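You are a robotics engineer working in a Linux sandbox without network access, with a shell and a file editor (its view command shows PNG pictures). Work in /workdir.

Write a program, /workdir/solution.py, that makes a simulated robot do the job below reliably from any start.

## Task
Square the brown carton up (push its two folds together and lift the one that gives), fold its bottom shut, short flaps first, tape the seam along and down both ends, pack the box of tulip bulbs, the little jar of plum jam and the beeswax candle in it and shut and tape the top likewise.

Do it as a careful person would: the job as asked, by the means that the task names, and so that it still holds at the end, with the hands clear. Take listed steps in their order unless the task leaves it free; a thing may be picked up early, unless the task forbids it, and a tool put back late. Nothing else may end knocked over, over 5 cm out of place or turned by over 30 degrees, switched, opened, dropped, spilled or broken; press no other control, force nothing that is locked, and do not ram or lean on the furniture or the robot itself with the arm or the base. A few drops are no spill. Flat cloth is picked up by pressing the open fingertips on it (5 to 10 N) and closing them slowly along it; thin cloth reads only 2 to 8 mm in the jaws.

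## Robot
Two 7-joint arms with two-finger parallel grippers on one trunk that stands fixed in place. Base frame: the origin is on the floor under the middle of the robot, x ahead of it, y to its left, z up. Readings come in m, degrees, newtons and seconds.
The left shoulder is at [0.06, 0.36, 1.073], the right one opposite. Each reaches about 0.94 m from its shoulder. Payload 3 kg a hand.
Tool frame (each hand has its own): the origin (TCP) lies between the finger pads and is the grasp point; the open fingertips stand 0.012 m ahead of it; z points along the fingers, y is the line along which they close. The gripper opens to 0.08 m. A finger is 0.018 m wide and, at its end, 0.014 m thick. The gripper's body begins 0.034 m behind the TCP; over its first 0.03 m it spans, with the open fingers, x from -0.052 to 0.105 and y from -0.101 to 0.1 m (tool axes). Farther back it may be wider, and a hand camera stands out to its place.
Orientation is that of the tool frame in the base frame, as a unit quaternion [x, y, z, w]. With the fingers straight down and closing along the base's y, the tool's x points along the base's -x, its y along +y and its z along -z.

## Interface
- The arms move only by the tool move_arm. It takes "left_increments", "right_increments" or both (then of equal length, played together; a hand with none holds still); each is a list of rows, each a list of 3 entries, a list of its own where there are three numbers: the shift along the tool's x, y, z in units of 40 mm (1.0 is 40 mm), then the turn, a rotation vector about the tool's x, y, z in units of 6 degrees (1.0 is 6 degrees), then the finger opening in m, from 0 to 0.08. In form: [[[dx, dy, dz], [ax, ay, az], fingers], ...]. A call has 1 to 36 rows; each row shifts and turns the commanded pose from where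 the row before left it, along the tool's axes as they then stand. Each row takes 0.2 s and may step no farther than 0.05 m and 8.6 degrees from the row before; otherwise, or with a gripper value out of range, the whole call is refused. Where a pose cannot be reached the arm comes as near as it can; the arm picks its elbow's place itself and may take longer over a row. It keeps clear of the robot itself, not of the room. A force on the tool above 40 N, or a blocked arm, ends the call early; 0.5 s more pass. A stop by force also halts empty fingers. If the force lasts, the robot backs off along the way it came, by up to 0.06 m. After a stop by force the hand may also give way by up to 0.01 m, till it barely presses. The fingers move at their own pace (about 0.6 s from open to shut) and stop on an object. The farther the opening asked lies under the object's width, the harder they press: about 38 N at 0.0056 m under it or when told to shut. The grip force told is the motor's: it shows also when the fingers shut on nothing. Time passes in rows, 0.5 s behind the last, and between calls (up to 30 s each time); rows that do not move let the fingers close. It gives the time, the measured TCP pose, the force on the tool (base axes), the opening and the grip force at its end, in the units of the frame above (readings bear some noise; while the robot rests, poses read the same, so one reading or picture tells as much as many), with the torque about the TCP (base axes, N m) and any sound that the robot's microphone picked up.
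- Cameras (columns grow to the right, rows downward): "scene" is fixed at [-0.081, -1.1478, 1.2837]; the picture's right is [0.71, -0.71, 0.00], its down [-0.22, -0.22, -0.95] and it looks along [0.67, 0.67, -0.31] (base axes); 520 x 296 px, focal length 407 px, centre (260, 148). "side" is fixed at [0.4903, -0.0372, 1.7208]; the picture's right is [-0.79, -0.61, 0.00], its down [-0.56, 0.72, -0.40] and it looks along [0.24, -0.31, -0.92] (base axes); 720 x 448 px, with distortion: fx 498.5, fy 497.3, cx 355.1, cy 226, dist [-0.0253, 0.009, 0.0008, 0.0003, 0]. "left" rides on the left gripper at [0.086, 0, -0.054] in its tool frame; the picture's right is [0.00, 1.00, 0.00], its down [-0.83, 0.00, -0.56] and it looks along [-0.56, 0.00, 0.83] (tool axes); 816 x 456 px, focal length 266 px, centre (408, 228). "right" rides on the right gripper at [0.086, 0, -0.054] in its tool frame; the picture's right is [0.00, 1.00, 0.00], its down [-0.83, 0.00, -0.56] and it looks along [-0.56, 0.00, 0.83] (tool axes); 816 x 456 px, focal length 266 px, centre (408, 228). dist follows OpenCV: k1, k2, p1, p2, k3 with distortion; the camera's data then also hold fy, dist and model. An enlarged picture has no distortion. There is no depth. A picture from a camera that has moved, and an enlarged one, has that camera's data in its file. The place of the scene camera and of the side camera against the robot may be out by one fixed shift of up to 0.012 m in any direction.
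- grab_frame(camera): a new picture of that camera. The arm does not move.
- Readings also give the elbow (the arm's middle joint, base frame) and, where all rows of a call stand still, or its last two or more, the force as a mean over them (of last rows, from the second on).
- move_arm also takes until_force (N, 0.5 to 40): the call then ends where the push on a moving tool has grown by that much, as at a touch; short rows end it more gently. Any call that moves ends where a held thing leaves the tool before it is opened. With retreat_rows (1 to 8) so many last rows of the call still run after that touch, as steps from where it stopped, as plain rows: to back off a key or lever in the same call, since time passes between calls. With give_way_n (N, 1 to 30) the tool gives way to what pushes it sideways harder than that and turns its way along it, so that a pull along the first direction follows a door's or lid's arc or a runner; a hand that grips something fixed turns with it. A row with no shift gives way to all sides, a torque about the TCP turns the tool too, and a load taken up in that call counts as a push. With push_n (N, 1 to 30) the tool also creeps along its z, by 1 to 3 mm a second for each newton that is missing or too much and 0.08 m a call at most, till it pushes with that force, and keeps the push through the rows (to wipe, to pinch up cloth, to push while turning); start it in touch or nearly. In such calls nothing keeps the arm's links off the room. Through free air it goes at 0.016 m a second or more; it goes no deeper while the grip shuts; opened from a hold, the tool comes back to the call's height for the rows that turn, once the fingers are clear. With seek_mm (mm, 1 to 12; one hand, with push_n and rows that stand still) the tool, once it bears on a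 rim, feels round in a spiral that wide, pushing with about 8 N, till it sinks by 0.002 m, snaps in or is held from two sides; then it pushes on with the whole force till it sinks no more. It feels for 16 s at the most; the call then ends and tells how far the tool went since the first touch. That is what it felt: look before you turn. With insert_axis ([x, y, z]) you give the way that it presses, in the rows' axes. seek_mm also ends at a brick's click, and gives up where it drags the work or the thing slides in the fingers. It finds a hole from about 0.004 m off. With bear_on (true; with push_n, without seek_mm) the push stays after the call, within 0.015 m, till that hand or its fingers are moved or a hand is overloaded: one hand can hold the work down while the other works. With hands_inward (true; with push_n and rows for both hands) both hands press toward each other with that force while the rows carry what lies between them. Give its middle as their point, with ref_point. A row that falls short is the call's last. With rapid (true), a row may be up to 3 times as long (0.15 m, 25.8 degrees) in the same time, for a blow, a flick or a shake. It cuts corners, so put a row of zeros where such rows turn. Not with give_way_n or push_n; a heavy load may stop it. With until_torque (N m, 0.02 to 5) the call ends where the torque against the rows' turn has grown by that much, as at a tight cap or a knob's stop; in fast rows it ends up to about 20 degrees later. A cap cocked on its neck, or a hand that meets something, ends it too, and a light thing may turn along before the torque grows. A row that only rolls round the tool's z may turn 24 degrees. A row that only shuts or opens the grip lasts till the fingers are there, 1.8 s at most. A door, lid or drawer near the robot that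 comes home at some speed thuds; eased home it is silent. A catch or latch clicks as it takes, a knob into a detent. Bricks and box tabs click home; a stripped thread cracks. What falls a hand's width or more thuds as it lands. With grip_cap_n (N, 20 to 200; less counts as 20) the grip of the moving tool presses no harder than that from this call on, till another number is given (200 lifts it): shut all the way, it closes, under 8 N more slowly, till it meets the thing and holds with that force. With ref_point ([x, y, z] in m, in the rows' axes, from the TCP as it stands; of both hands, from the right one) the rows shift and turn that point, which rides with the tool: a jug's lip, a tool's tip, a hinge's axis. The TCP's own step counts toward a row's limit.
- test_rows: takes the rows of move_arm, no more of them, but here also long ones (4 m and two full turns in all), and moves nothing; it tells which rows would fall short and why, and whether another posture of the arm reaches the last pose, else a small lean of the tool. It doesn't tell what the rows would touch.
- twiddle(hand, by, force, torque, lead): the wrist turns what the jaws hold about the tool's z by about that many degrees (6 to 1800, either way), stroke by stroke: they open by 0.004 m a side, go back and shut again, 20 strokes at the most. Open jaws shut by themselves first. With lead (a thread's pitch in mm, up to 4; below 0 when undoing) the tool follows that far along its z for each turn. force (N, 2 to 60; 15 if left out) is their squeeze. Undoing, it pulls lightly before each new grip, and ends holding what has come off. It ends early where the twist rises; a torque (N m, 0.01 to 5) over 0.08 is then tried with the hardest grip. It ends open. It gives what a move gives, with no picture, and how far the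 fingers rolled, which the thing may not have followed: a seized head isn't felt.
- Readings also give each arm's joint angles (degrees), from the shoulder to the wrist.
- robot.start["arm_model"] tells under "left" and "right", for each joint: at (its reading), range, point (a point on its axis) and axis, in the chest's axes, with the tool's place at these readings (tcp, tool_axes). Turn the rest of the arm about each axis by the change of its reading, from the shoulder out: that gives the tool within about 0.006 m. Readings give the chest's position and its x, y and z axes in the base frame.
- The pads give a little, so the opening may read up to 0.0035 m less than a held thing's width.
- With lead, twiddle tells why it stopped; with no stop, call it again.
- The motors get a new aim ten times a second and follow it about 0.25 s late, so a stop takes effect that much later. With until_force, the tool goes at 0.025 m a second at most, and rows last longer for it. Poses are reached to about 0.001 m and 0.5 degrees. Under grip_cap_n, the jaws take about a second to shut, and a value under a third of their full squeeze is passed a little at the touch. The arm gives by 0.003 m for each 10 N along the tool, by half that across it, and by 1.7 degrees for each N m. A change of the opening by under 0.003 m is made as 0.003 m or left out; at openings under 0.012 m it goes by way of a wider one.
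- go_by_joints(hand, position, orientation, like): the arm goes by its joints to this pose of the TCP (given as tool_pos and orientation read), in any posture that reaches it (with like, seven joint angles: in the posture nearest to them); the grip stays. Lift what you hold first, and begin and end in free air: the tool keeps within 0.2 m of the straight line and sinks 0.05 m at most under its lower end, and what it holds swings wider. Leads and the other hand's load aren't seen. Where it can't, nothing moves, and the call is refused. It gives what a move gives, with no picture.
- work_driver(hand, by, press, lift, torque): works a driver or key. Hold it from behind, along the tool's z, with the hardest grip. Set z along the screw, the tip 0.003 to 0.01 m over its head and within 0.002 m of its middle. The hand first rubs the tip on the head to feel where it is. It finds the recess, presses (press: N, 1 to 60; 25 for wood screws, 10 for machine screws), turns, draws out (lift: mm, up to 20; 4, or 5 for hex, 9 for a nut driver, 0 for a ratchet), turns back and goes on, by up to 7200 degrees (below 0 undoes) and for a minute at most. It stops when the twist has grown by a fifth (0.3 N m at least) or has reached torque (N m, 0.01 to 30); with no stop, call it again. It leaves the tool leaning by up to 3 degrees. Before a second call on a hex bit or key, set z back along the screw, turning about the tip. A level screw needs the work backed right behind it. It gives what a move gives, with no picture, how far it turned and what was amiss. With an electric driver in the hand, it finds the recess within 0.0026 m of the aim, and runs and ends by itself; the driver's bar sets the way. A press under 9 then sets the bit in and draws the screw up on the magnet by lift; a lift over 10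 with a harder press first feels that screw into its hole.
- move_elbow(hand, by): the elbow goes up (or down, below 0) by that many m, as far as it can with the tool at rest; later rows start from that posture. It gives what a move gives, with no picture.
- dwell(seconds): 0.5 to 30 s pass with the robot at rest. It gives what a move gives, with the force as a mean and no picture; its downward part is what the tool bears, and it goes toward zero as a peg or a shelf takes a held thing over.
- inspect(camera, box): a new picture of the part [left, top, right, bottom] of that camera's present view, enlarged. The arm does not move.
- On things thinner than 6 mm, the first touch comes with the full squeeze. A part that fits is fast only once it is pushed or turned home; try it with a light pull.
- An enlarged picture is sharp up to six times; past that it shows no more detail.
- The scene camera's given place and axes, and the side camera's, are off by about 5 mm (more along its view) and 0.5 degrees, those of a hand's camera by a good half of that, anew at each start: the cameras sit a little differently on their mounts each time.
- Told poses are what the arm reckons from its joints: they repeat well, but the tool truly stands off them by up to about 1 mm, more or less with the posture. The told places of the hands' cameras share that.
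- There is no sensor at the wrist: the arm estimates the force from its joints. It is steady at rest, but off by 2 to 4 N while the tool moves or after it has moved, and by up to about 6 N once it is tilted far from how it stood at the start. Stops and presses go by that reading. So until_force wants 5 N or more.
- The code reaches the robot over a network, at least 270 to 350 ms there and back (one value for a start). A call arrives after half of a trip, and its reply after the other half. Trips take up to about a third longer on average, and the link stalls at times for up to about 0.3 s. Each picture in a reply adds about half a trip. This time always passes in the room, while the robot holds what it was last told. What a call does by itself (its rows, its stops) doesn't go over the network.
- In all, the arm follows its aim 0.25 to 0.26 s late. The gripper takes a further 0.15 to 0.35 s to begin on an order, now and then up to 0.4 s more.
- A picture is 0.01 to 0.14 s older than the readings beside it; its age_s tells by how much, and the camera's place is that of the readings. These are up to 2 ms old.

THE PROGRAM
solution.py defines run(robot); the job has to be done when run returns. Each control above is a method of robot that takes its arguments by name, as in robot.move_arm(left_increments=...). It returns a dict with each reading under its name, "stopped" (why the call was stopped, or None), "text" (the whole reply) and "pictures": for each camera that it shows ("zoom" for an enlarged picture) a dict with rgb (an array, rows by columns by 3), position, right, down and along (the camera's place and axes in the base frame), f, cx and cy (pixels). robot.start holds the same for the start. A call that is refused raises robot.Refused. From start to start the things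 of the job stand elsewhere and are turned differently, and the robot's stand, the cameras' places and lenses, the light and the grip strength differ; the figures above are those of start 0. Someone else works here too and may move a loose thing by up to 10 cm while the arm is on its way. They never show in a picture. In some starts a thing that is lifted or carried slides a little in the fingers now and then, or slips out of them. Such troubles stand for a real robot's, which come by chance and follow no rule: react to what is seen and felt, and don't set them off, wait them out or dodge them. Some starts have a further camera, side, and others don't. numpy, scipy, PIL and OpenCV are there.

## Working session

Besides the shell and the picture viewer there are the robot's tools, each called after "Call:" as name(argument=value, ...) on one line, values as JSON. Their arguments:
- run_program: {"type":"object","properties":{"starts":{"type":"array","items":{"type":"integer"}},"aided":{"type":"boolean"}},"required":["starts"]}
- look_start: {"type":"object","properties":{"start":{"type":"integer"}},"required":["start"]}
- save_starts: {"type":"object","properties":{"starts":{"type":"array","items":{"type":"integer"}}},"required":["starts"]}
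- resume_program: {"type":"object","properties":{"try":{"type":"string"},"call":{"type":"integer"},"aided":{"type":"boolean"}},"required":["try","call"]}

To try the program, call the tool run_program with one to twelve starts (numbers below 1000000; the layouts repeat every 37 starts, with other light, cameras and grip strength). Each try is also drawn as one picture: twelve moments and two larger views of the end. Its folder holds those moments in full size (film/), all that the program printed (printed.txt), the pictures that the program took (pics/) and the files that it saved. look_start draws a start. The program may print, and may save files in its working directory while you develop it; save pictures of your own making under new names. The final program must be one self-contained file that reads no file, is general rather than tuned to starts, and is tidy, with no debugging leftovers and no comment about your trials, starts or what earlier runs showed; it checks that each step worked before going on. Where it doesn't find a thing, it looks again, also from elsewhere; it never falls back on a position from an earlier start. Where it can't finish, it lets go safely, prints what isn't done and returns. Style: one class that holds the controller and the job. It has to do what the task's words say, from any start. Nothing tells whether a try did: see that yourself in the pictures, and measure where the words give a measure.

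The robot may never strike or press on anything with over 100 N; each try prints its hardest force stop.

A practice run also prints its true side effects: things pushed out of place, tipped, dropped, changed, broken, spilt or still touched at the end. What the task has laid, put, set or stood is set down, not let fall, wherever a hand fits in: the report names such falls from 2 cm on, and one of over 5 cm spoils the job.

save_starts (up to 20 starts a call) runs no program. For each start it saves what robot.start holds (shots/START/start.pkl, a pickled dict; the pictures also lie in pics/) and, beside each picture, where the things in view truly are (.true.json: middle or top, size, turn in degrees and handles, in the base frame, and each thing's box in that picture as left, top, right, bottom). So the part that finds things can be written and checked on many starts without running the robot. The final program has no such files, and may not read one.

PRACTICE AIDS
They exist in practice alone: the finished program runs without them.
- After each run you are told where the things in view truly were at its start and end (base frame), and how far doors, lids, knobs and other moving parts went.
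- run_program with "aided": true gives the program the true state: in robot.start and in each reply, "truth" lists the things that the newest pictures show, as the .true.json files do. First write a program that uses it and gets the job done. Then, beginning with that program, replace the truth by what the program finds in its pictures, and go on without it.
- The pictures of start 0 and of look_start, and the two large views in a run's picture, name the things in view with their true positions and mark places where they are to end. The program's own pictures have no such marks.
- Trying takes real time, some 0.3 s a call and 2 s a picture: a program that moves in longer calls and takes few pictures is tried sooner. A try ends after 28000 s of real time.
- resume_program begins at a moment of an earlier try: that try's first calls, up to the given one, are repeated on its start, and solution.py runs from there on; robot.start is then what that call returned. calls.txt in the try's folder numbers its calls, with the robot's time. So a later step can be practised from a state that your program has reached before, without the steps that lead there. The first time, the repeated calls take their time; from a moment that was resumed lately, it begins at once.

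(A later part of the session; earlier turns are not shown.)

```bash
cd /workdir && cat src/a_head.py src/a_start.py src/b_motion.py
```

```text
"""Makes up a flat carton, packs it and tapes it shut, with two arms and their hand cameras.

A pose is (position, rotation matrix, finger opening) of a tool in the base frame.
The carton's axes are `a` along its long walls and `n` across them.
"""
import copy
import itertools
import re
from functools import partial
from types import SimpleNamespace

import cv2
import numpy as np
from scipy.optimize import least_squares
from scipy.spatial.transform import Rotation, Slerp

HANDS = ("left", "right")
UP = np.array([0.0, 0.0, 1.0])
TABLE = 0.77
TABLE_TOP = np.array([(x, y, TABLE) for x in np.arange(0.53, 0.96, 0.01) for y in np.arange(-0.84, 0.2, 0.01)])
OPEN = 0.08
TOO_HARD = 3                        # poses rated harder than this are out of reach or lack room
FOREARM = 0.08                      # it keeps within this of the line from the elbow to the wrist
TIP = 0.012                         # the fingertips stand this far ahead of the TCP
# The outline of an open finger's black pad, as the hand's camera sees it; tool frame.
PAD = np.array([(7.6, 39, 10.8), (7.6, 49.7, 10.8), (7.6, 49.7, -5.5), (7.6, 47.1, -5.5),
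                (-7.6, 47.1, -5.5), (-7.6, 39, -5.5), (-7.6, 39, 0.5)]) / 1000

# The carton: wall middles from its centre, flap length, card thickness, hinge heights.
HALF_A, HALF_N, FLAP, CARD = 0.1018, 0.0717, 0.071, 0.003
LONG_WALL, SHORT_WALL, WALL_HEIGHT, SLOT = 0.2, 0.14, 0.096, 0.0034
RIM_BOTTOM_UP, RIM_UPRIGHT, SHORT_DROP = 0.167, 0.098, 0.004
FLOOR = 0.0075
FLAPS = (0, 90, 180, 270)           # the flaps are named by their outward directions from a

# Places where both arms reach well.
FLAT_PLACE, FLAT_YAW = np.array([0.675, -0.18, TABLE]), -90.0
WORK_PLACE, STAND_YAW, TAPE_YAW = np.array([0.633, -0.135, TABLE]), -80.0, -18.0
TURN_PLACE = np.array([0.70, -0.36, TABLE])     # here the gun is turned nose down
WORK_EDGE = -0.425                  # loose things wait to the right of this line, by their height at least

CARTON, TULIPS, JAR, CANDLE, GUN = "carton", "box of tulip bulbs", "jar of plum jam", "beeswax candle", "tape gun"
# Half length, half width, corner radius and height of each loose thing.
SHAPES = {TULIPS: (0.045, 0.026, 0.0, 0.042), JAR: (0.027, 0.027, 0.027, 0.068),
          CANDLE: (0.024, 0.024, 0.024, 0.054), GUN: (0.154, 0.063, 0.02, 0.058)}
PERIODS = {TULIPS: 180, JAR: 360, CANDLE: 180, GUN: 360}    # lying, each looks alike after this turn
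# Their parts as seen: x, y, lowest and highest z, then the radius, or the half length and the half width.
PARTS = {TULIPS: [(0, 0, 0, 0.0416, 0.044, 0.0253)], CANDLE: [(0, 0, 0, 0.052, 0.0237)],
         JAR: [(0, 0, 0, 0.05, 0.0265), (0, 0, 0.055, 0.0665, 0.025)],
         GUN: [(-0.088, -0.0175, 0.017, 0.0425, 0.065, 0.0107), (0.036, 0.01, 0.053, 0.054, 0.0368),
               (0.036, 0.01, 0.005, 0.054, 0.0536), (0.1395, -0.049, 0.005, 0.055, 0.012)]}
# Face down, the gun looks mirrored, with its plate on top: the plate's corners from the gun's middle.
PLATE = np.array([(x, y, 0.029) for x, y in ((-0.038, -0.032), (0.097, -0.046), (0.139, -0.057), (0.146, -0.047), (0.068, 0.023), (-0.038, 0.023))])
# Colours against the table's, as logarithms of red over green, green over blue and brightness, each with its spread.
TINTS = {TULIPS: [((-0.75, 0.12, -0.6), (0.25, 0.2, 0.8))], CANDLE: [((0.02, 0.54, -0.3), (0.15, 0.17, 0.6))],
         GUN: [((-0.9, -0.4, -0.6), (0.3, 0.17, 0.8)), ((-0.58, -0.22, -0.7), (0.15, 0.08, 0.5))],
         JAR: [((0.18, -0.25, -1.0), (0.2, 0.2, 0.4)), ((0.05, 0.4, -0.5), (0.1, 0.17, 0.35))]}
CARD_TINT = [((0.0, -0.11, -0.3), (0.07, 0.09, 0.12))]
# The hand is longer than the carton, so it goes in diagonally and tilted. For each good: its
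# place along a and n, the hand's heading from a, its roll and pitch, and how deep it grips.
PACKING = {TULIPS: (0.049, 0.005, -61, 17, 22, 0.016), JAR: (-0.056, 0.031, 66, 17, 15, 0.020),
           CANDLE: (-0.044, -0.030, -67, -17, 14, 0.016)}

# How the gun can lie: for each roll about its length, the rise of its nose and the height of its middle.
GUN_RESTS = {0: (0, 0.029), 90: (6.4, 0.0455), 180: (2, 0.028), 270: (21.5, 0.0497)}
# On its edge, its handle may be propped up on something: the roll and about how far that turns it round its hub.
GUN_PROPS = list(itertools.product((90, 270), (20, 40, 60)))
# On its plate it takes less room than its whole shape: the middle and the shape of its handle and of its head.
GUN_BLOCKS = [((-0.088, -0.0175, 0), (0.066, 0.013, 0.0, 0.044)), ((0.057, 0, 0), (0.097, 0.063, 0.02, 0.058))]
HANDLE = 0.024                                  # the width of the gun's handle
GUN_GRIP = np.array([-0.030, -0.017, 0.03])     # on the handle next to the roll, from the middle of the gun's foot
GUN_END = np.array([-0.138, 0.0175, 0.021])     # on the handle's end when it lies face down
GUN_LENGTH = 0.29                               # from there to the nose
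ROLLER = np.array([-0.171, -0.033, 0.0])        # the roller's axle from that grip; x runs to the handle's end
ROLLER_RADIUS, TAPE = 0.012, 0.048              # the tape's width
TAIL = 0.052                                    # the tape goes this far down the ends
CUTTING_LEAN = 38                               # at this lean the blade meets the tape on the near end
GUN_PITCH = 17.5                                # pitched so, the hand's camera braces the handle against the gun's weight


def unit(v):
    return np.asarray(v, float) / np.linalg.norm(v)


def turn(axis, degrees):
    return Rotation.from_rotvec(unit(axis) * np.radians(degrees)).as_matrix()


def heading(yaw):
    return np.array([np.cos(np.radians(yaw)), np.sin(np.radians(yaw)), 0.0])


def axes(yaw):
    return heading(yaw), heading(yaw + 90)


def wrap(degrees, period=360):
    return (degrees + period / 2) % period - period / 2


def frame(z, x):
    """The rotation whose z axis is z and whose x axis lies nearest to x."""
    z = unit(z)
    x = unit(x - z * (x @ z))
    return np.column_stack([x, np.cross(z, x), z])


def leaning(toward, lean, camera):
    """Fingers down, the wrist leaning `toward` a side by `lean` degrees, the camera on side `camera`."""
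    return frame(-UP * np.cos(np.radians(lean)) - toward * np.sin(np.radians(lean)), camera)


def by_tip(tip, rotation, gap):
    return tip - rotation[:, 2] * TIP, rotation, gap


def shifted(pose, by):
    return (pose[0] + by, *pose[1:])


def by_hand(left, right):
    """The list of poses of each hand that is given one pose or several."""
    return {hand: [way] if isinstance(way[0], np.ndarray) else list(way)
            for hand, way in zip(HANDS, (left, right)) if way is not None}


def together(*pairs):
    """From pairs of poses (left, right), the way of each hand; None for a hand without poses."""
    return [None if way[0] is None else way for way in zip(*pairs)]


def apart(left, right):
    """The two poses drawn apart till both hands have room to turn, or None where they have it."""
    lack = 0.25 - (left[0][1] - right[0][1])
    return (shifted(left, heading(90) * lack / 2), shifted(right, heading(-90) * lack / 2)) if lack > 0.03 else None


def spaced(first, last, step=10):
    return np.linspace(first, last, int(np.ceil(abs(last - first) / step)) + 1)


def angle_between(first, second):
    return np.degrees(Rotation.from_matrix(first.T @ second).magnitude())


def shape_of(name, roll):
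    """The shape of a thing that lies rolled by so many degrees about its length."""
    half_a, half_n, _, height = SHAPES[name]
    return (half_a, height / 2, 0.0, 2 * half_n) if roll % 180 else SHAPES[name]


def block_distance(points, middle, yaw, shape):
    """How far the points lie outside an upright block with rounded corners."""
    half_a, half_n, radius, height = shape
    local = np.abs((points - middle) @ np.column_stack(axes(yaw))) - [half_a - radius, half_n - radius]
    sideways = np.linalg.norm(np.maximum(local, 0), axis=-1) + np.minimum(local.max(-1), 0) - radius
    return np.maximum(sideways, points[..., 2] - TABLE - height)


def hand_underside(gap):
    """Points of the hand that could meet something below it, in the tool frame."""
    fingers = [(x, s * (gap / 2 + y), z) for x in (-0.009, 0.009) for s in (-1, 1)
               for y, z in ((0, TIP), (0.014, TIP), (0.025, -0.021))]
    body = [(x, y, -0.034) for x in (-0.02, 0.02) for y in np.linspace(-0.102, 0.102, 9)]
    fittings = [(x, y, -0.043) for x in (-0.052, 0.075, 0.103) for y in (-0.02, 0.02)]
    wrist = [heading(yaw) * 0.055 + UP * z for yaw in range(0, 360, 45) for z in (-0.12, -0.19, -0.26)]
    return np.array(fingers + body + fittings + wrist)


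class CartonPacker:
    """The controller and the job. A step that fails raises RuntimeError."""

    def __init__(self, robot):
        self.robot = robot
        self.state = robot.start
        self.arms = {hand: self.arm_model(hand) for hand in HANDS}
        self.aim = {hand: (*self.pose(hand), OPEN) for hand in HANDS}
        self.held = None                # what the right hand holds
        self.clamping = False           # whether the carton is between both hands
        self.grasp = None, 0, 0.0       # what it took last, at what pitch and depth
        self.homes = {}                 # where each thing was first taken from
        self.things = {}                # name: (middle of its foot, yaw)
        self.rolls = dict.fromkeys(SHAPES, 0)   # how far a fall has rolled it over
        self.prop = 0.0                 # how far the gun's handle is propped up
        self.packed = set()
        self.middle = self.yaw = None   # the carton's foot
        self.wall = 2.0                 # the angle between its walls
        self.rim = None                 # height of the upper long flaps' hinges
        self.flaps = {}                 # the upper flaps' angles by outward direction; inward is positive
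        self.views = []                 # the newest views of the carton
        self.mount = {hand: (self.state["pictures"][hand]["position"] - self.pose(hand)[0]) @ self.pose(hand)[1] for hand in HANDS}

    # ---------------------------------------------------------------- arms

    def arm_model(self, hand):
        model, chest = self.state["arm_model"][hand], np.array(self.state["chest position"])
        ends = np.radians(model["range"]).T
        ends[0, 3] = np.radians(22)     # the robot does not stretch its elbow any further
        return {"at": np.radians(model["at"]), "range": ends,
                "point": np.array(model["point"]) + chest, "axis": np.array([unit(x) for x in model["axis"]]),
                "tcp": np.array(model["tcp"]) + chest,
                "tool": Rotation.from_matrix(np.array(model["tool_axes"]).T).as_matrix()}

    def pose(self, hand):
        return (np.array(self.state[hand + "_tool_pos"], float),
                Rotation.from_quat(self.state[hand + "_orientation"]).as_matrix())

    def force(self, hand):
        return np.array(self.state[hand + "_wrist_force"], float)

    def gap(self, hand):
        return self.state[hand + "_finger_gap"]

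    def heard(self, sound):
        return re.search(rf"heard:.*\b{sound}\b", self.state["text"]) is not None

    def joints(self, hand):
        return np.radians(self.state[hand + "_joint angles"])

    def forward(self, hand, joints):
        """The tool's position and rotation at these joint angles, the Jacobian and the joints' places."""
        arm = self.arms[hand]
        turns = Rotation.from_rotvec(arm["axis"] * (joints - arm["at"])[:, None]).as_matrix()
        rotation, shift = np.eye(3), np.zeros(3)
        points, directions = np.zeros((7, 3)), np.zeros((7, 3))
        for i in range(7):
            points[i], directions[i] = rotation @ arm["point"][i] + shift, rotation @ arm["axis"][i]
            shift = shift + rotation @ (arm["point"][i] - turns[i] @ arm["point"][i])
            rotation = rotation @ turns[i]
        tcp = rotation @ arm["tcp"] + shift
        return tcp, rotation @ arm["tool"], np.vstack([np.cross(directions, tcp - points).T, 0.3 * directions.T]), points

    def solve(self, hand, pose, joints, rounds=40):
        """Joint angles for the pose, away from the joints' ends, and how strained they are."""
        low, high = self.arms[hand]["range"]
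        for left in range(rounds, 0, -1):
            position, rotation, jacobian, _ = self.forward(hand, joints)
            error = np.r_[pose[0] - position, 0.3 * Rotation.from_matrix(pose[1] @ rotation.T).as_rotvec()]
            inverse = jacobian.T @ np.linalg.inv(jacobian @ jacobian.T + 2e-4 * np.eye(6))
            change = inverse @ error
            if left > 8:
                pull = -0.6 * ((2 * joints - low - high) / (high - low)) ** 5
                pull[2] -= 0.08 * joints[2]
                change += pull - inverse @ (jacobian @ pull)
            joints = np.clip(joints + change * min(1, 0.3 / (np.abs(change).max() + 1e-9)), low, high)
        strain = np.sum(((2 * joints - low - high) / (high - low)) ** 6) + 0.1 * abs(joints[2]) + 0.3 * (joints[5] < 0)
        return joints, strain + 1000 * np.linalg.norm(error)

    def posture(self, hand, pose, then=(), forearm=(0, 80, -80)):
        """The least strained posture for the pose, from which the poses `then` can be followed."""
        reach = pose[0] - self.arms[hand]["point"][0]
        swing = np.degrees(np.arctan2(reach[1], reach[0])) * self.arms[hand]["axis"][0, 2]
        options = []
        for twist, roll in itertools.product(forearm, (-45, 60, -150)):
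            first, strain = self.solve(hand, pose, np.radians([swing, 30, 0, 100, twist, 60, roll]))
            joints = first
            for later in then if strain < 3 else ():
                joints, later_strain = self.solve(hand, later, joints, 20)
                strain = max(strain, later_strain)
            options.append((strain, first))
        return min(options, key=lambda option: option[0])

    @staticmethod
    def rows_between(start, end, step, spin):
        return max(np.linalg.norm(end[0] - start[0]) / step, angle_between(start[1], end[1]) / spin)

    def move(self, left=None, right=None, step=0.04, spin=8.0, settle=0, slack=0.004, **options):
        """Straight moves through a pose or a list of poses for each hand, the hands in step.

        A row goes `step` m and `spin` degrees at most, and a stretched arm may fall short by `slack`.
        Returns whether it ended at an asked-for touch.
        """
        given = by_hand(left, right)
        length = max(map(len, given.values()))
        ways = {hand: [self.aim[hand]] + way + way[-1:] * (length - len(way)) for hand, way in given.items()}
        path = {hand: [] for hand in ways}
        for i in range(length):
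            count = max(1, int(np.ceil(max(self.rows_between(*way[i:i + 2], step, spin) for way in ways.values()) - 1e-6)))
            for hand, way in ways.items():
                (start, rotation, _), (end, final, gap) = way[i:i + 2]
                twist = Rotation.from_matrix(rotation.T @ final).as_rotvec()
                path[hand] += [(start + (end - start) * part, rotation @ Rotation.from_rotvec(twist * part).as_matrix(), gap)
                               for part in np.arange(1, count + 1) / count]
        return self.play({hand: poses + poses[-1:] * settle for hand, poses in path.items()}, slack, options)

    def rows(self, hand, poses):
        return [[(before[1].T @ (after[0] - before[0]) / 0.04).tolist(),
                 (np.degrees(Rotation.from_matrix(before[1].T @ after[1]).as_rotvec()) / 6).tolist(), float(after[2])]
                for before, after in zip([self.aim[hand]] + poses, poses)]

    def in_reach(self, hand, poses):
        return "fall short" not in self.robot.test_rows(**{hand + "_increments": self.rows(hand, poses)})["text"]

    def play(self, path, slack, options):
        total = len(next(iter(path.values())))
        for first in range(0, total, 36):
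            rows = {hand + "_increments": self.rows(hand, poses[first:first + 36]) for hand, poses in path.items()}
            self.state = self.robot.move_arm(**rows, **options)
            text, stop = self.state["text"], self.state["stopped"]
            self.aim.update({hand: poses[first:first + 36][-1] for hand, poses in path.items()})
            if stop:
                self.take_stock(HANDS)
                if "as was asked" in stop:
                    return True
                if "left the tool" in stop and self.held is None:
                    done = first + int(re.search(r"row (\d+)", stop).group(1)) - 1
                    return self.move(**{hand: poses[min(done, total - 1):] for hand, poses in path.items()}, **options)
                raise RuntimeError(stop)
            if "out of reach" in text:
                short = max(np.linalg.norm(self.pose(hand)[0] - self.aim[hand][0]) for hand in path)
                self.take_stock([hand for hand in path if hand + " hand out of reach" in text])
                if short > slack:
                    raise RuntimeError("a pose was out of reach")
        return False

    def take_stock(self, hands):
        """Counts further moves from where the hands really are."""
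        self.aim.update({hand: (*self.pose(hand), self.aim[hand][2]) for hand in hands})

    def hover(self, left=None, right=None, step=0.03, **options):
        """A move that ends at rest in free air, where the aim is set right; a load bends the wrist, though."""
        self.move(left, right, step, settle=1, **options)
        for hand in by_hand(left, right):
            position, rotation = self.pose(hand)
            self.aim[hand] = position, self.aim[hand][1] if hand == "right" and self.held else rotation, self.aim[hand][2]

    def travel(self, left=None, right=None, pace=1.0):
        """A move through free air; two hands keep far enough apart to turn.

        Of a list of poses it goes to the first, in a posture that suits the others as well.
        """
        ways = by_hand(left, right)
        start = len(ways) == 2 and apart(self.aim["left"], self.aim["right"])
        end = len(ways) == 2 and apart(ways["left"][0], ways["right"][0])
        if start:
            self.move(*start, slack=0.05)
        if end:
            self.swing({hand: [pose] + ways[hand] for hand, pose in zip(HANDS, end)}, pace)
            self.hover(ways["left"][0], ways["right"][0], slack=0.03)
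        else:
            self.swing(ways, pace)

    def swing(self, ways, pace):
        """Goes along the joints, so that the wrists wind the right way round."""
        parts, curves, postures, count = np.linspace(0, 1, 25), {}, {}, 2
        for hand, (goal, *then) in ways.items():
            start, end = self.joints(hand), self.posture(hand, goal, then)[1]
            positions, rotations = map(np.array, zip(*[self.forward(hand, start + (end - start) * part)[:2] for part in parts]))
            for pose, index, share in ((self.aim[hand], 0, 1 - parts), (goal, -1, parts)):
                positions += np.outer(share, pose[0] - positions[index])
                twist = Rotation.from_matrix(pose[1] @ rotations[index].T).as_rotvec()
                rotations = Rotation.from_rotvec(np.outer(share, twist)).as_matrix() @ rotations
            positions[:, 2] = np.maximum(positions[:, 2], np.linspace(positions[0, 2], positions[-1, 2], 25))
            poses = list(zip(positions, rotations))
            rows = max(self.rows_between(*pair, 0.05 * pace, 8.5 * pace) for pair in zip(poses, poses[1:]))
            count = max(count, int(np.ceil(25 * rows)))
            curves[hand], postures[hand] = (positions, Slerp(parts, Rotation.from_matrix(rotations)), goal[2]), end
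        times = np.linspace(0, 1, count + 1)[1:]
        try:
            self.hover(step=0.05, spin=8.59, slack=0.03, **{
                hand: [(np.array([np.interp(t, parts, column) for column in positions.T]), slerp(t).as_matrix(), gap) for t in times]
                for hand, (positions, slerp, gap) in curves.items()})
        except RuntimeError:
            if self.state["stopped"]:
                raise
            for hand, way in ways.items():
                self.by_joints(hand, way[0], postures[hand])

    def by_joints(self, hand, pose, joints):
        """The robot's own way to a pose and a posture."""
        self.state = self.robot.go_by_joints(hand=hand, position=pose[0].tolist(), like=np.degrees(joints).tolist(),
                                             orientation=Rotation.from_matrix(pose[1]).as_quat().tolist())
        self.take_stock([hand])
        if self.state["stopped"]:
            raise RuntimeError(self.state["stopped"])

    def grip(self, hand, gap, **options):
        self.move(**{hand: (*self.aim[hand][:2], gap)}, **options)

    def rise(self, height, hands=HANDS):
        """Lifts the hands straight up till their TCPs are this high over the table, or the arms are stretched."""
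        lifts = {hand: TABLE + height - self.aim[hand][0][2] for hand in hands}
        ways = {hand: shifted(self.aim[hand], UP * lift) for hand, lift in lifts.items() if lift > 0.005}
        if ways:
            self.move(**ways, slack=1.0)

    @staticmethod
    def rest_pose(hand):
        position = {"left": [0.45, 0.30, TABLE + 0.33], "right": [0.53, -0.48, TABLE + 0.33]}[hand]
        return np.array(position), frame(-UP, heading(180)), OPEN
```

```bash
cd /workdir && sed -n 1,420p src/d_job.py | cut -c1-220 | head -c 29500
```

```text
    # ---------------------------------------------------------------- loose things

    def blocks(self, name):
        foot, yaw = self.things[name]
        parts = GUN_BLOCKS if name == GUN and not self.rolls[GUN] else [((0, 0, 0), self.shape(name))]
        return [(foot + turn(UP, yaw) @ middle, yaw, shape) for middle, shape in parts]

    def clearance(self, points, *skipped):
        """How far each point lies from the standing carton and from the loose things that are not skipped."""
        blocks = [block for name in self.things if name not in skipped for block in self.blocks(name)]
        blocks += [(self.middle, self.yaw, (HALF_A, HALF_N, 0, self.rim + 0.05))] if self.rim else []
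        return np.min([np.ones(points.shape[:-1])] + [block_distance(points, *block) for block in blocks], axis=0)

    def grasp_pose(self, name, foot, yaw, pitch=0, depth=0.0, gap=OPEN):
        """The hand on a thing, its camera toward `yaw` and raised by `pitch` degrees."""
        if name == GUN:
            return foot + turn(UP, yaw) @ GUN_GRIP, leaning(-heading(yaw), GUN_PITCH, -heading(yaw)), min(gap, 0.06)
        return by_tip(foot + UP * (self.shape(name)[3] - depth), leaning(-heading(yaw), pitch, heading(yaw)), gap)

    def ease(self, name, pose):
        """How hard the pose is for the right hand: strain of the arm and lack of room."""
        strain, joints = self.posture("right", shifted(pose, UP * 0.15), [pose], forearm=(0,))
        elbow, _, wrist = self.forward("right", self.solve("right", pose, joints, 20)[0])[3][3:6]
        room = min(self.clearance(pose[0] + hand_underside(pose[2]) @ pose[1].T, name).min(),
                   self.clearance(np.linspace(elbow, wrist, 9), name).min() - FOREARM)
        return strain + 150 * max(0.0, 0.012 - room) + 1000 * max(0.0, -room)

    def best_grasp(self, name, foot, yaw, pitches, depth):
        """How hard the easiest grasp of a thing is, with its twist against the thing and its pitch."""
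        twists = [0] if name == GUN else [0, 180] if name == TULIPS or self.rolls[name] else range(0, 360, 30)
        return min((self.ease(name, self.grasp_pose(name, foot, yaw + twist, pitch, depth)) + 0.5 * (pitch != pitches[0]), twist, pitch)
                   for twist in twists for pitch in pitches)

    def reach_for(self, name, pose):
        """Brings the right hand down to pose(foot, yaw) of a thing, looking on the way. Returns whether it got there."""
        def over(height):
            return shifted(pose(*self.things[name]), UP * height)

        high, low = (0.16, 0.05) if name == GUN else (0.12, 0.04)
        self.travel(right=[over(high), over(0)])
        if self.find_thing(name) < 0.02:
            self.hover(right=over(low))
            if self.still_there(name) and not self.move(right=over(0), step=0.005, until_force=7):
                return True
        self.rise(0.18, ["right"])
        return False

    def pick(self, name, pitches=(0,), depth=0.0):
        """Takes a thing with the right hand, at the first of the pitches if it can, and lifts it."""
        def pose(foot, yaw):
            return shifted(self.grasp_pose(name, foot, yaw + twist, pitch, depth), -heading(yaw) * 0.008 * (name == GUN))

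        for _ in range(6):
            _, twist, pitch = self.best_grasp(name, *self.things[name], pitches, depth)
            if name == GUN and not self.gun_is_ready():
                break
            if self.reach_for(name, pose):
                if name == GUN:         # a finger is slid up to the roll, which then braces the grip
                    self.grip("right", HANDLE + 0.003)
                    self.move(right=shifted(self.aim["right"], heading(self.things[GUN][1]) * 0.014), step=0.003, settle=1)
                self.grip("right", 0.0, grip_cap_n=200 if name == GUN else 20)
                if -0.007 < self.gap("right") - (HANDLE if name == GUN else 2 * self.shape(name)[1]) < 0.003:
                    self.held, self.grasp = name, (name, pitch, depth)
                    self.homes.setdefault(name, self.things[name])
                    self.move(right=shifted(self.aim["right"], UP * 0.085), step=0.02, slack=0.03)
                    return
                self.grip("right", 0.06 if name == GUN else OPEN)
                self.rise(0.18, ["right"])
        raise RuntimeError("could not take hold of the " + name)

    def set_down(self, pose):
        """Lowers what the right hand holds till it stands, and lets it go."""
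        self.check_hold()
        self.hover(right=shifted(pose, UP * 0.03), step=0.025)
        self.move(right=shifted(pose, -UP * 0.003), step=0.004, until_force=6)
        self.check_hold()
        self.held = None
        self.grip("right", min(OPEN, self.gap("right") + 0.014))

    def check_hold(self):
        if self.gap("right") < 0.01:
            raise RuntimeError("the fingers have lost their hold")

    def stand_down(self, name, foot, yaw, pitch=0, depth=0.0):
        """Carries the held thing to a place on the table."""
        pose = self.grasp_pose(name, foot, yaw, pitch, depth, 0.0)
        self.travel(right=[shifted(pose, UP * 0.085), pose], pace=0.7)
        self.set_down(pose)
        self.things[name] = foot, yaw
        self.rise(0.18, ["right"])
        self.find_thing(name)

    def hand_on(self, name):
        """Points of the hand as it will take the gun or pack a good."""
        foot, yaw = self.things[name]
        pitch, depth = PACKING[name][4:] if name in PACKING else (0, 0)
        position, rotation, gap = self.grasp_pose(name, foot, yaw + self.best_grasp(name, foot, yaw, [pitch], depth)[1], pitch, depth)
        return position + hand_underside(gap) @ rotation.T

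    def free_spot(self, name, pitch, depth):
        """A place for a good outside the work area, off the flat carton's way there and off the hand's way to other things."""
        half_a, half_n, _, height = shape = self.shape(name)
        base = np.array([(x * half_a, y * half_n, 0) for x, y in itertools.product(np.linspace(-1, 1, 7), repeat=2)])
        ring = base[np.abs(block_distance(base, np.zeros(3), 0, shape)) < 0.005]
        feet = np.array([(x, y, TABLE) for x in np.arange(0.54, 0.805, 0.01) for y in np.arange(-0.69, WORK_EDGE - height, 0.005)])
        hands = np.vstack([self.hand_on(other) for other in (GUN, TULIPS) if other in self.things and other != name])
        options = []
        for yaw in range(0, 360, 45):
            rims = feet[:, None] + ring @ turn(UP, yaw).T
            rooms = [self.clearance(rims, name), WORK_EDGE - height + 0.02 - rims[..., 1], rims[..., 0] - 0.52,
                     np.maximum(block_distance(rims, *self.things[GUN], self.shape(GUN)), 0.02),
                     block_distance(hands, feet[:, None], yaw, shape) + 0.012]
            rooms += [block_distance(rims, self.middle + (FLAT_PLACE - self.middle) * part, self.yaw, (0.17, 0.119, 0, 0.01))
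                      for part in np.linspace(0, 1, 5) if self.rim is None]
            merit = np.interp(np.min([room.min(1) for room in rooms], axis=0), [-0.1, 0.015, 0.035], [-50, 1.5, 3.5]) - 4 * np.abs(feet[:, 0] - 0.68)
            for index in np.argsort(-merit)[:48:8]:
                poses = (self.grasp_pose(name, feet[index], yaw, pitch, depth, 2 * half_n + 0.014),
                         self.grasp_pose(name, feet[index], yaw, *PACKING[name][4:]))
                options.append((sum(self.ease(name, pose) for pose in poses) - merit[index], feet[index], yaw))
        return min(options, key=lambda option: option[0])[1:]

    def put_aside(self, name):
        self.pick(name, (8, 28, -8), 0.02)
        self.stand_down(name, *self.free_spot(*self.grasp), *self.grasp[1:])

    def make_room(self):
        """Stands the goods aside that are where the carton is to be made up."""
        for name in (TULIPS, CANDLE, JAR):
            _, half_n, _, height = self.shape(name)
            if self.things[name][0][1] + half_n > WORK_EDGE - height:
                self.put_aside(name)

    # ---------------------------------------------------------------- a fallen gun

    def gun_is_ready(self):
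        return not self.rolls[GUN] and self.ease(GUN, self.grasp_pose(GUN, *self.things[GUN])) < TOO_HARD

    def make_gun_ready(self):
        for _ in range(6):
            if self.gun_is_ready():
                return
            self.travel(left=self.rest_pose("left"))
            self.recover_gun()
            self.view_carton()

    def recover_gun(self):
        """Lays the gun on its plate again, or drags it into the open where the hand cannot get at it."""
        self.go_over(GUN)
        self.find_thing(GUN)
        roll = self.rolls[GUN]
        grasps = [partial(self.on_end, twist) for twist in (0, 180)] if roll == 180 else [
            partial(self.astride_roll, *way) for way in ((0, -10), (0, -25), (180, 5), (180, -10), (180, 20))]
        hardness, grasp = min(((self.ease(GUN, grasp(*self.things[GUN])), grasp) for grasp in grasps), key=lambda option: option[0])
        if roll == 0 or hardness > TOO_HARD:
            self.drag_gun()
        elif self.feel_down(grasp(*self.things[GUN])):
            (self.flip_gun if roll == 180 else self.tip_gun)(grasp)
        self.survey()

    def feel_down(self, pose):
        """Brings the right hand down to a pose from which it hardly sees the gun. Returns whether nothing was in the way."""
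        self.travel(right=[shifted(pose, UP * 0.12), pose])
        self.hover(right=shifted(pose, UP * 0.06))
        return not self.move(right=pose, step=0.005, until_force=7)

    def hub(self, foot, yaw):
        return thing_parts(GUN, self.rolls[GUN], np.r_[foot[:2], yaw])[2][0][0]

    def astride_roll(self, twist, lean, foot, yaw):
        """The hand on the roll of the gun that stands on its edge, leaning toward its nose by `lean` from square."""
        rotation = leaning(heading(yaw), lean + self.prop - GUN_RESTS[self.rolls[GUN]][0], heading(yaw + twist))
        return by_tip(self.hub(foot, yaw) - rotation[:, 2] * 0.026, rotation, OPEN)

    @staticmethod
    def on_end(twist, foot, yaw):
        return foot + turn(UP, yaw) @ GUN_END, frame(-UP, heading(yaw + twist)), 0.05

    def drag_gun(self):
        """Presses the fingertips on the gun's roll, or on the plate over it, and draws it to the free spot beside the carton."""
        def over_roll(toward, lean, camera, foot, yaw):
            height, gap = (0.0536, 0.015) if self.rolls[GUN] % 180 else (0.028, 0.04)
            top = self.hub(foot, yaw) + heading(yaw + 90) * 0.018 * (self.rolls[GUN] == 180) + UP * height
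            return by_tip(top + UP * (0.009 * np.sin(np.radians(lean)) + 0.008), leaning(heading(toward), lean, heading(toward + camera)), gap)

        def way(toward, lean, camera):
            foot, yaw = self.things[GUN]
            twist = np.clip(wrap(-yaw, 180), -70, 70)
            away = TURN_PLACE + heading(-90) * 0.01 + heading(yaw + twist) * 0.03 - foot
            reach = min(1.0, 0.1 / np.linalg.norm(away)) if foot[1] < WORK_EDGE - 0.05 else 1.0
            return [over_roll(toward + twist * part, lean * (1 - part), camera, foot + away * part, yaw + twist * part)
                    for part in np.linspace(0, reach, 7)]

        choice = min(itertools.product((180, 225, 135), (15, 35), (0, 180)), key=lambda choice: sum(self.ease(GUN, pose) for pose in way(*choice)[::3]))
        poses = way(*choice)
        if self.feel_down(poses[0]):
            self.move(right=shifted(poses[0], -UP * 0.02), step=0.003, until_force=7)
            sunk = self.aim["right"][0] - poses[0][0] - UP * 0.005
            self.move(right=[shifted(pose, sunk) for pose in poses], step=0.01, spin=4)

    def tip_gun(self, grasp):
        """Carries the gun that stands on its edge to the free spot and leans it over, so that it settles on its plate."""
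        def leant(yaw):
            way = heading(yaw + self.rolls[GUN])
            edge, tilt = TURN_PLACE + heading(-90) * 0.015 - way * 0.06, turn(np.cross(UP, way), 36)
            position, rotation, _ = grasp(edge - way * 0.025, yaw)
            return edge + tilt @ (position - edge), tilt @ rotation, 0.0

        self.prop = min(self.prop, GUN_RESTS[self.rolls[GUN]][0])       # a raised handle is brought down level
        yaw = min((0, 180), key=lambda yaw: self.ease(GUN, leant(yaw)) + abs(wrap(yaw - self.things[GUN][1])) / 90)
        self.grip("right", 0.0, grip_cap_n=40)
        self.move(right=shifted(self.aim["right"], UP * 0.1), step=0.02, slack=0.05)
        self.travel(right=[shifted(leant(yaw), UP * 0.11), leant(yaw)], pace=0.6)
        self.set_down(leant(yaw))
        position, rotation, _ = self.aim["right"]
        self.move(right=(position - rotation[:, 2] * 0.05, rotation, OPEN), step=0.005)

    def flip_gun(self, grasp):
        """Lifts the gun that lies face down by its handle's end till it hangs, and lays it down the other way round."""
        def laying(angle):
            tilt = np.radians(angle)
            point = TURN_PLACE + GUN_END * (1, -1, 1.2) + GUN_LENGTH * np.array([1.15 * (1 - np.sin(tilt)), 0, np.cos(tilt)])
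            return point, leaning(heading(180), np.interp(angle, [50, 85], [30, 0]), -heading(grasp.args[0])), 0.0

        self.grip("right", 0.0, grip_cap_n=20)
        self.move(right=shifted(self.aim["right"], UP * (GUN_LENGTH + 0.04)), step=0.015, slack=0.05)
        if self.gap("right") > 0.01:
            self.travel(right=[shifted(laying(10), UP * 0.04), laying(90)], pace=0.5)
            self.move(right=[laying(angle) for angle in spaced(10, 90)], step=0.012, spin=4)
        self.grip("right", 0.05)

    # ---------------------------------------------------------------- squaring up

    @property
    def a(self):
        return heading(self.yaw)

    @property
    def n(self):
        return heading(self.yaw + 90)

    def approach(self, ways):
        """Travels over the carton and looks, till it is where the hands expect it. ways() gives their poses."""
        for _ in range(4):
            left, right = ways()
            self.travel(left, right)
            if self.find_carton(list(by_hand(left, right))) < 0.02:
                return
        raise RuntimeError("the carton is not where it was seen")

    def lay_flat(self):
        """Slides the flat carton to its place under the fingertips: with one hand till both reach it."""
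        def hands(part, height):
            away, twist = FLAT_PLACE - self.middle, np.clip(wrap(FLAT_YAW - self.yaw), -50, 50)
            tip = self.middle + away * part + UP * (0.0095 + height)
            if not both:
                return None, by_tip(tip, leaning(heading(180), 8, heading(180)), OPEN)
            reach = 0.12 / max(1.0, 1.2 * abs(heading(-90 - twist / 2) @ self.n))
            out = heading(90 + twist * (part - 0.5))
            return [by_tip(tip + out * reach * side, frame(-UP, out * side), 0.03) for side in (1, -1)]

        for _ in range(6):
            distance = np.linalg.norm(FLAT_PLACE - self.middle)
            if distance < 0.02 and abs(wrap(FLAT_YAW - self.yaw)) < 4:
                return
            both = distance < 0.05
            self.approach(lambda: together(hands(0, 0.14), hands(1, 0)))
            self.hover(*hands(0, 0.01))
            self.move(*hands(0, -0.005), step=0.004, settle=1)
            self.move(*together(*[hands(part, -0.005) for part in np.linspace(0, 1, 6)[1:]]), step=0.01, spin=3, settle=1)
            self.move(*together(hands(1, 0.03), hands(1, 0.12)), slack=0.05)
            self.rise(0.24, ["right"])
            self.middle, self.yaw = FLAT_PLACE, self.yaw + both * np.clip(wrap(FLAT_YAW - self.yaw), -50, 50)
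            self.find_carton(["right"])
        raise RuntimeError("the flat carton would not slide to its place")

    def push_folds(self, extra):
        """Pushes the two folds together and lifts the one that gives; the left hand stays at its fold."""
        def finger(fold, out, lean, height):
            tilt = np.radians(lean)
            return by_tip(fold + out * 0.009 * np.cos(tilt) + UP * (0.009 * abs(np.sin(tilt)) + height), leaning(out, lean, out), 0.0)

        def hands(angle, squeeze, height=0.0):
            a, swing = self.a, np.radians(angle)
            near = self.middle - a * (LONG_WALL + SHORT_WALL) / 2
            far = near + a * LONG_WALL + SHORT_WALL * (a * np.cos(swing) + UP * np.sin(swing))
            return (finger(near + a * squeeze, -a, np.interp(angle, [35, 75], [4, 30]), height + 0.0007),
                    finger(far - a * squeeze, a, np.interp(angle, [20, 45], [8, -8]), height - np.interp(angle, [25, 55], [0, 0.004])))

        start = self.wall if self.wall > 8 else 2
        self.approach(lambda: together(hands(start, -0.018, 0.12), hands(85, 0)))
        self.hover(*hands(start, -0.018, 0.012))
        self.move(*together(hands(start, -0.018), hands(start, 0.006)), step=0.004, settle=1)
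        if start < 15:
            self.move(*together(*[hands(angle, squeeze + extra) for angle, squeeze in ((6, 0.009), (10, 0.012), (15, 0.012))]),
                      step=0.003, settle=1)
        self.move(*together(*[hands(angle, np.interp(angle, [20, 30, 45, 75, 85], [0.010, 0.005, 0.0025, 0.0025, 0]))
                              for angle in spaced(max(start, 20), 85, 5)]), step=0.01, spin=3, settle=1)
        self.move(right=[hands(angle, 0.002 - 0.0005 * (85 - angle))[1] for angle in spaced(80, 40)], step=0.015)
        self.wall = max(start, 34)

    def corner_pose(self, angle, press):
        """The right fingertips astride the raised fold of the opened carton; they open with it."""
        a, gap, swing = self.a, np.interp(angle, [30, 70], [0.013, 0.024]), np.radians(angle)
        rotation = leaning(a, 90 - np.interp(angle, [60, 90, 120, 170], [35, 48, 62, 85]), -self.n)
        fold = self.middle + a * (LONG_WALL - SHORT_WALL) / 2 + UP * 0.0035 + SHORT_WALL * (a * np.cos(swing) + UP * np.sin(swing))
        inward = -a * np.cos(swing / 2) - UP * np.sin(swing / 2)
        depth = gap / 2 / np.tan(swing / 2) - 0.0035 / np.sin(swing / 2)
        return by_tip(fold + inward * (depth + press), rotation, gap)

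    def bend_square(self):
        """Bends the walls well past square, so that they spring back to square."""
        self.rise(0.2, ["right"])
        self.travel(right=[shifted(self.corner_pose(60, -0.10), UP * 0.04)] + [self.corner_pose(x, 0) for x in (45, 90, 135)])
        self.find_carton(["right"], bent=True)
        if self.wall < 22:
            raise RuntimeError("the flat carton did not open")
        self.move(right=(*self.corner_pose(self.wall, -0.02)[:2], 0.026), step=0.025)
        self.move(right=(*self.corner_pose(self.wall, 0.0)[:2], 0.026), step=0.008)
        self.grip("right", self.corner_pose(self.wall, 0.0)[2])
        self.move(right=self.corner_pose(self.wall, 0.008), step=0.004)
        stages = spaced(self.wall, 75, 15)
        for first, last in zip(stages, stages[1:]):     # the fingers follow only a few large changes, not many small ones
            gap = self.corner_pose(last, 0.0)[2]
            self.move(right=[(*self.corner_pose(angle, np.interp(angle, [35, 45, 60, 75], [0.007, 0.004, 0.003, 0.006]))[:2], gap)
                             for angle in spaced(first, last, 5)[1:]], step=0.01, spin=3)    # deeper, the fold would wedge in them
        angles, backing = spaced(78, 108, 5), self.aim["left"]
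        self.move([shifted(backing, -self.a * 0.0013 * (angle - 76)) for angle in angles],
                  [shifted(self.corner_pose(angle, 0.006), -UP * 0.002) for angle in angles], step=0.01, spin=3)
        self.move(left=[shifted(self.aim["left"], UP * up - self.a * back) for up, back in ((0.01, 0.03), (0.25, 0.04))], slack=0.05)
        angle = 125
        self.move(right=[self.corner_pose(x, 0.006) for x in spaced(110, angle, 5)], step=0.01, spin=3, settle=2)
        while angle < 140 and np.linalg.norm(self.force("right")) < 15:
            angle += 4
            self.move(right=self.corner_pose(angle, 0.006), step=0.005, settle=2)
        self.move(right=[self.corner_pose(x, 0.003 - 0.0006 * max(0, 110 - x)) for x in spaced(angle, 70)], step=0.015, spin=3)
        self.move(right=shifted(self.corner_pose(75, -0.11), UP * 0.05))
        self.wall = 87
        self.find_carton(HANDS, bent=True)

    def square_up(self):
        for extra in (0.0, 0.003, 0.005):
            if self.wall < 15:
                self.lay_flat()
            self.push_folds(extra)
            self.bend_square()
            if abs(self.wall - 90) < 15:
                return
        raise RuntimeError("the carton does not stay square")

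    # ---------------------------------------------------------------- moving the carton

    @staticmethod
    def clamp_pose(point, inward, toward, tilt, gap):
        """Fingertips flat on a wall at `point`, the fingers tilted `toward` a direction along it."""
        tilt = np.radians(tilt)
        rotation = frame(inward * np.cos(tilt) + toward * np.sin(tilt), -toward)
        return by_tip(point - inward * 0.009 * abs(np.sin(tilt)), rotation, gap)

    def carry(self, clamp, lift, squeeze, count=19):
        """Takes the carton between both hands along clamp(side, part, squeeze), part from 0 to 1."""
        def hands(part, press, height=0.0):
            return [shifted(clamp(side, part, press), UP * height) for side in (-1, 1)]

        parts = np.linspace(0, 1, count)
        self.travel(*together(hands(0, -0.05, 0.14), *[hands(part, 0, lift(part)) for part in parts[::3]]))
        self.hover(*together(hands(0, -0.04), hands(0, -0.012)))
        self.move(*hands(0, squeeze), step=0.004, settle=2)
        self.check_clamp()
        self.move(*hands(0, squeeze, lift(0)), step=0.01)
        self.move(*together(*[hands(part, squeeze, lift(part)) for part in parts[1:]]), step=0.02, spin=5, settle=1)
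        self.check_clamp()
        self.move(*hands(1, squeeze, -0.001), step=0.004, settle=1)
        self.clamping = False
        self.move(*hands(1, -0.03), step=0.01)
        self.move(*hands(1, -0.06, 0.2), slack=0.05)

    def check_clamp(self):
        """The carton keeps the hands farther apart than they are aimed. That shows better than the forces do."""
        found, aimed = (np.linalg.norm(pose("left")[0] - pose("right")[0]) for pose in (self.pose, self.aim.get))
        self.clamping = found > aimed + 0.004
        if not self.clamping:
            raise RuntimeError("the carton is not between the hands")

    def stand_bottom_up(self):
        """Tips the squared tube onto its top flaps."""
        def clamp(side, part, squeeze):
            swing = np.radians(self.wall)
            start = self.middle + self.a * SHORT_WALL / 2 * (np.cos(swing) - 1) + UP * (0.003 + SHORT_WALL / 2 * np.sin(swing))
            a = heading(self.yaw + (STAND_YAW - self.yaw) * part)
            tipped = turn(a, -90 * part)
            point = start + (WORK_PLACE + UP * 0.118 - start) * part + tipped @ (UP + a / np.tan(swing)) * 0.02
            return self.clamp_pose(point + side * a * (HALF_A + CARD / 2 - squeeze), -side * a, tipped @ turn(a, 40) @ -UP, 10, 0.035)

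        if self.rim is None:
            self.carry(clamp, lambda part: np.interp(part, [0, 1 / 3, 2 / 3, 1], [0.03, 0.06, 0.05, 0.02]), 0.004)
            self.stands(STAND_YAW, RIM_BOTTOM_UP)

    def turn_over(self):
        """Turns the carton end over end onto its taped bottom."""
        def clamp(side, part, squeeze):
            start, n = self.middle + UP * 0.108, heading(self.yaw + (TAPE_YAW - self.yaw) * part + 90)
            point = start + (WORK_PLACE + UP * 0.063 - start) * part - side * n * (HALF_N + CARD / 2 - squeeze)
            return self.clamp_pose(point, side * n, turn(n, 180 * part) @ UP, np.interp(part, [0, 1 / 3, 2 / 3, 1], [-14, -6, 6, 14]), 0.05)

        if self.rim == RIM_BOTTOM_UP:
            self.carry(clamp, lambda part: np.interp(part, np.arange(7) / 6, [0.022, 0.075, 0.087, 0.085, 0.082, 0.07, 0.022]), 0.005)
            self.stands(TAPE_YAW, RIM_UPRIGHT)

    def stands(self, yaw, rim):
        """Looks at the carton that was just set down with its upper flaps standing."""
        self.middle, self.yaw, self.rim, self.wall = WORK_PLACE, yaw, rim, 90
        self.flaps = dict.fromkeys(FLAPS, 0.0)
        self.view_carton()

    def view_carton(self, bent=True):
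        """Looks at the standing carton with both hands, from the two sides that they reach best."""
        out = self.n if self.yaw > -50 else -self.a
        self.rise(self.rim + 0.11)
        self.travel(*[(self.middle + out * 0.13 * side + UP * (self.rim + 0.17), frame(-UP, out * side), OPEN) for side in (1, -1)])
```

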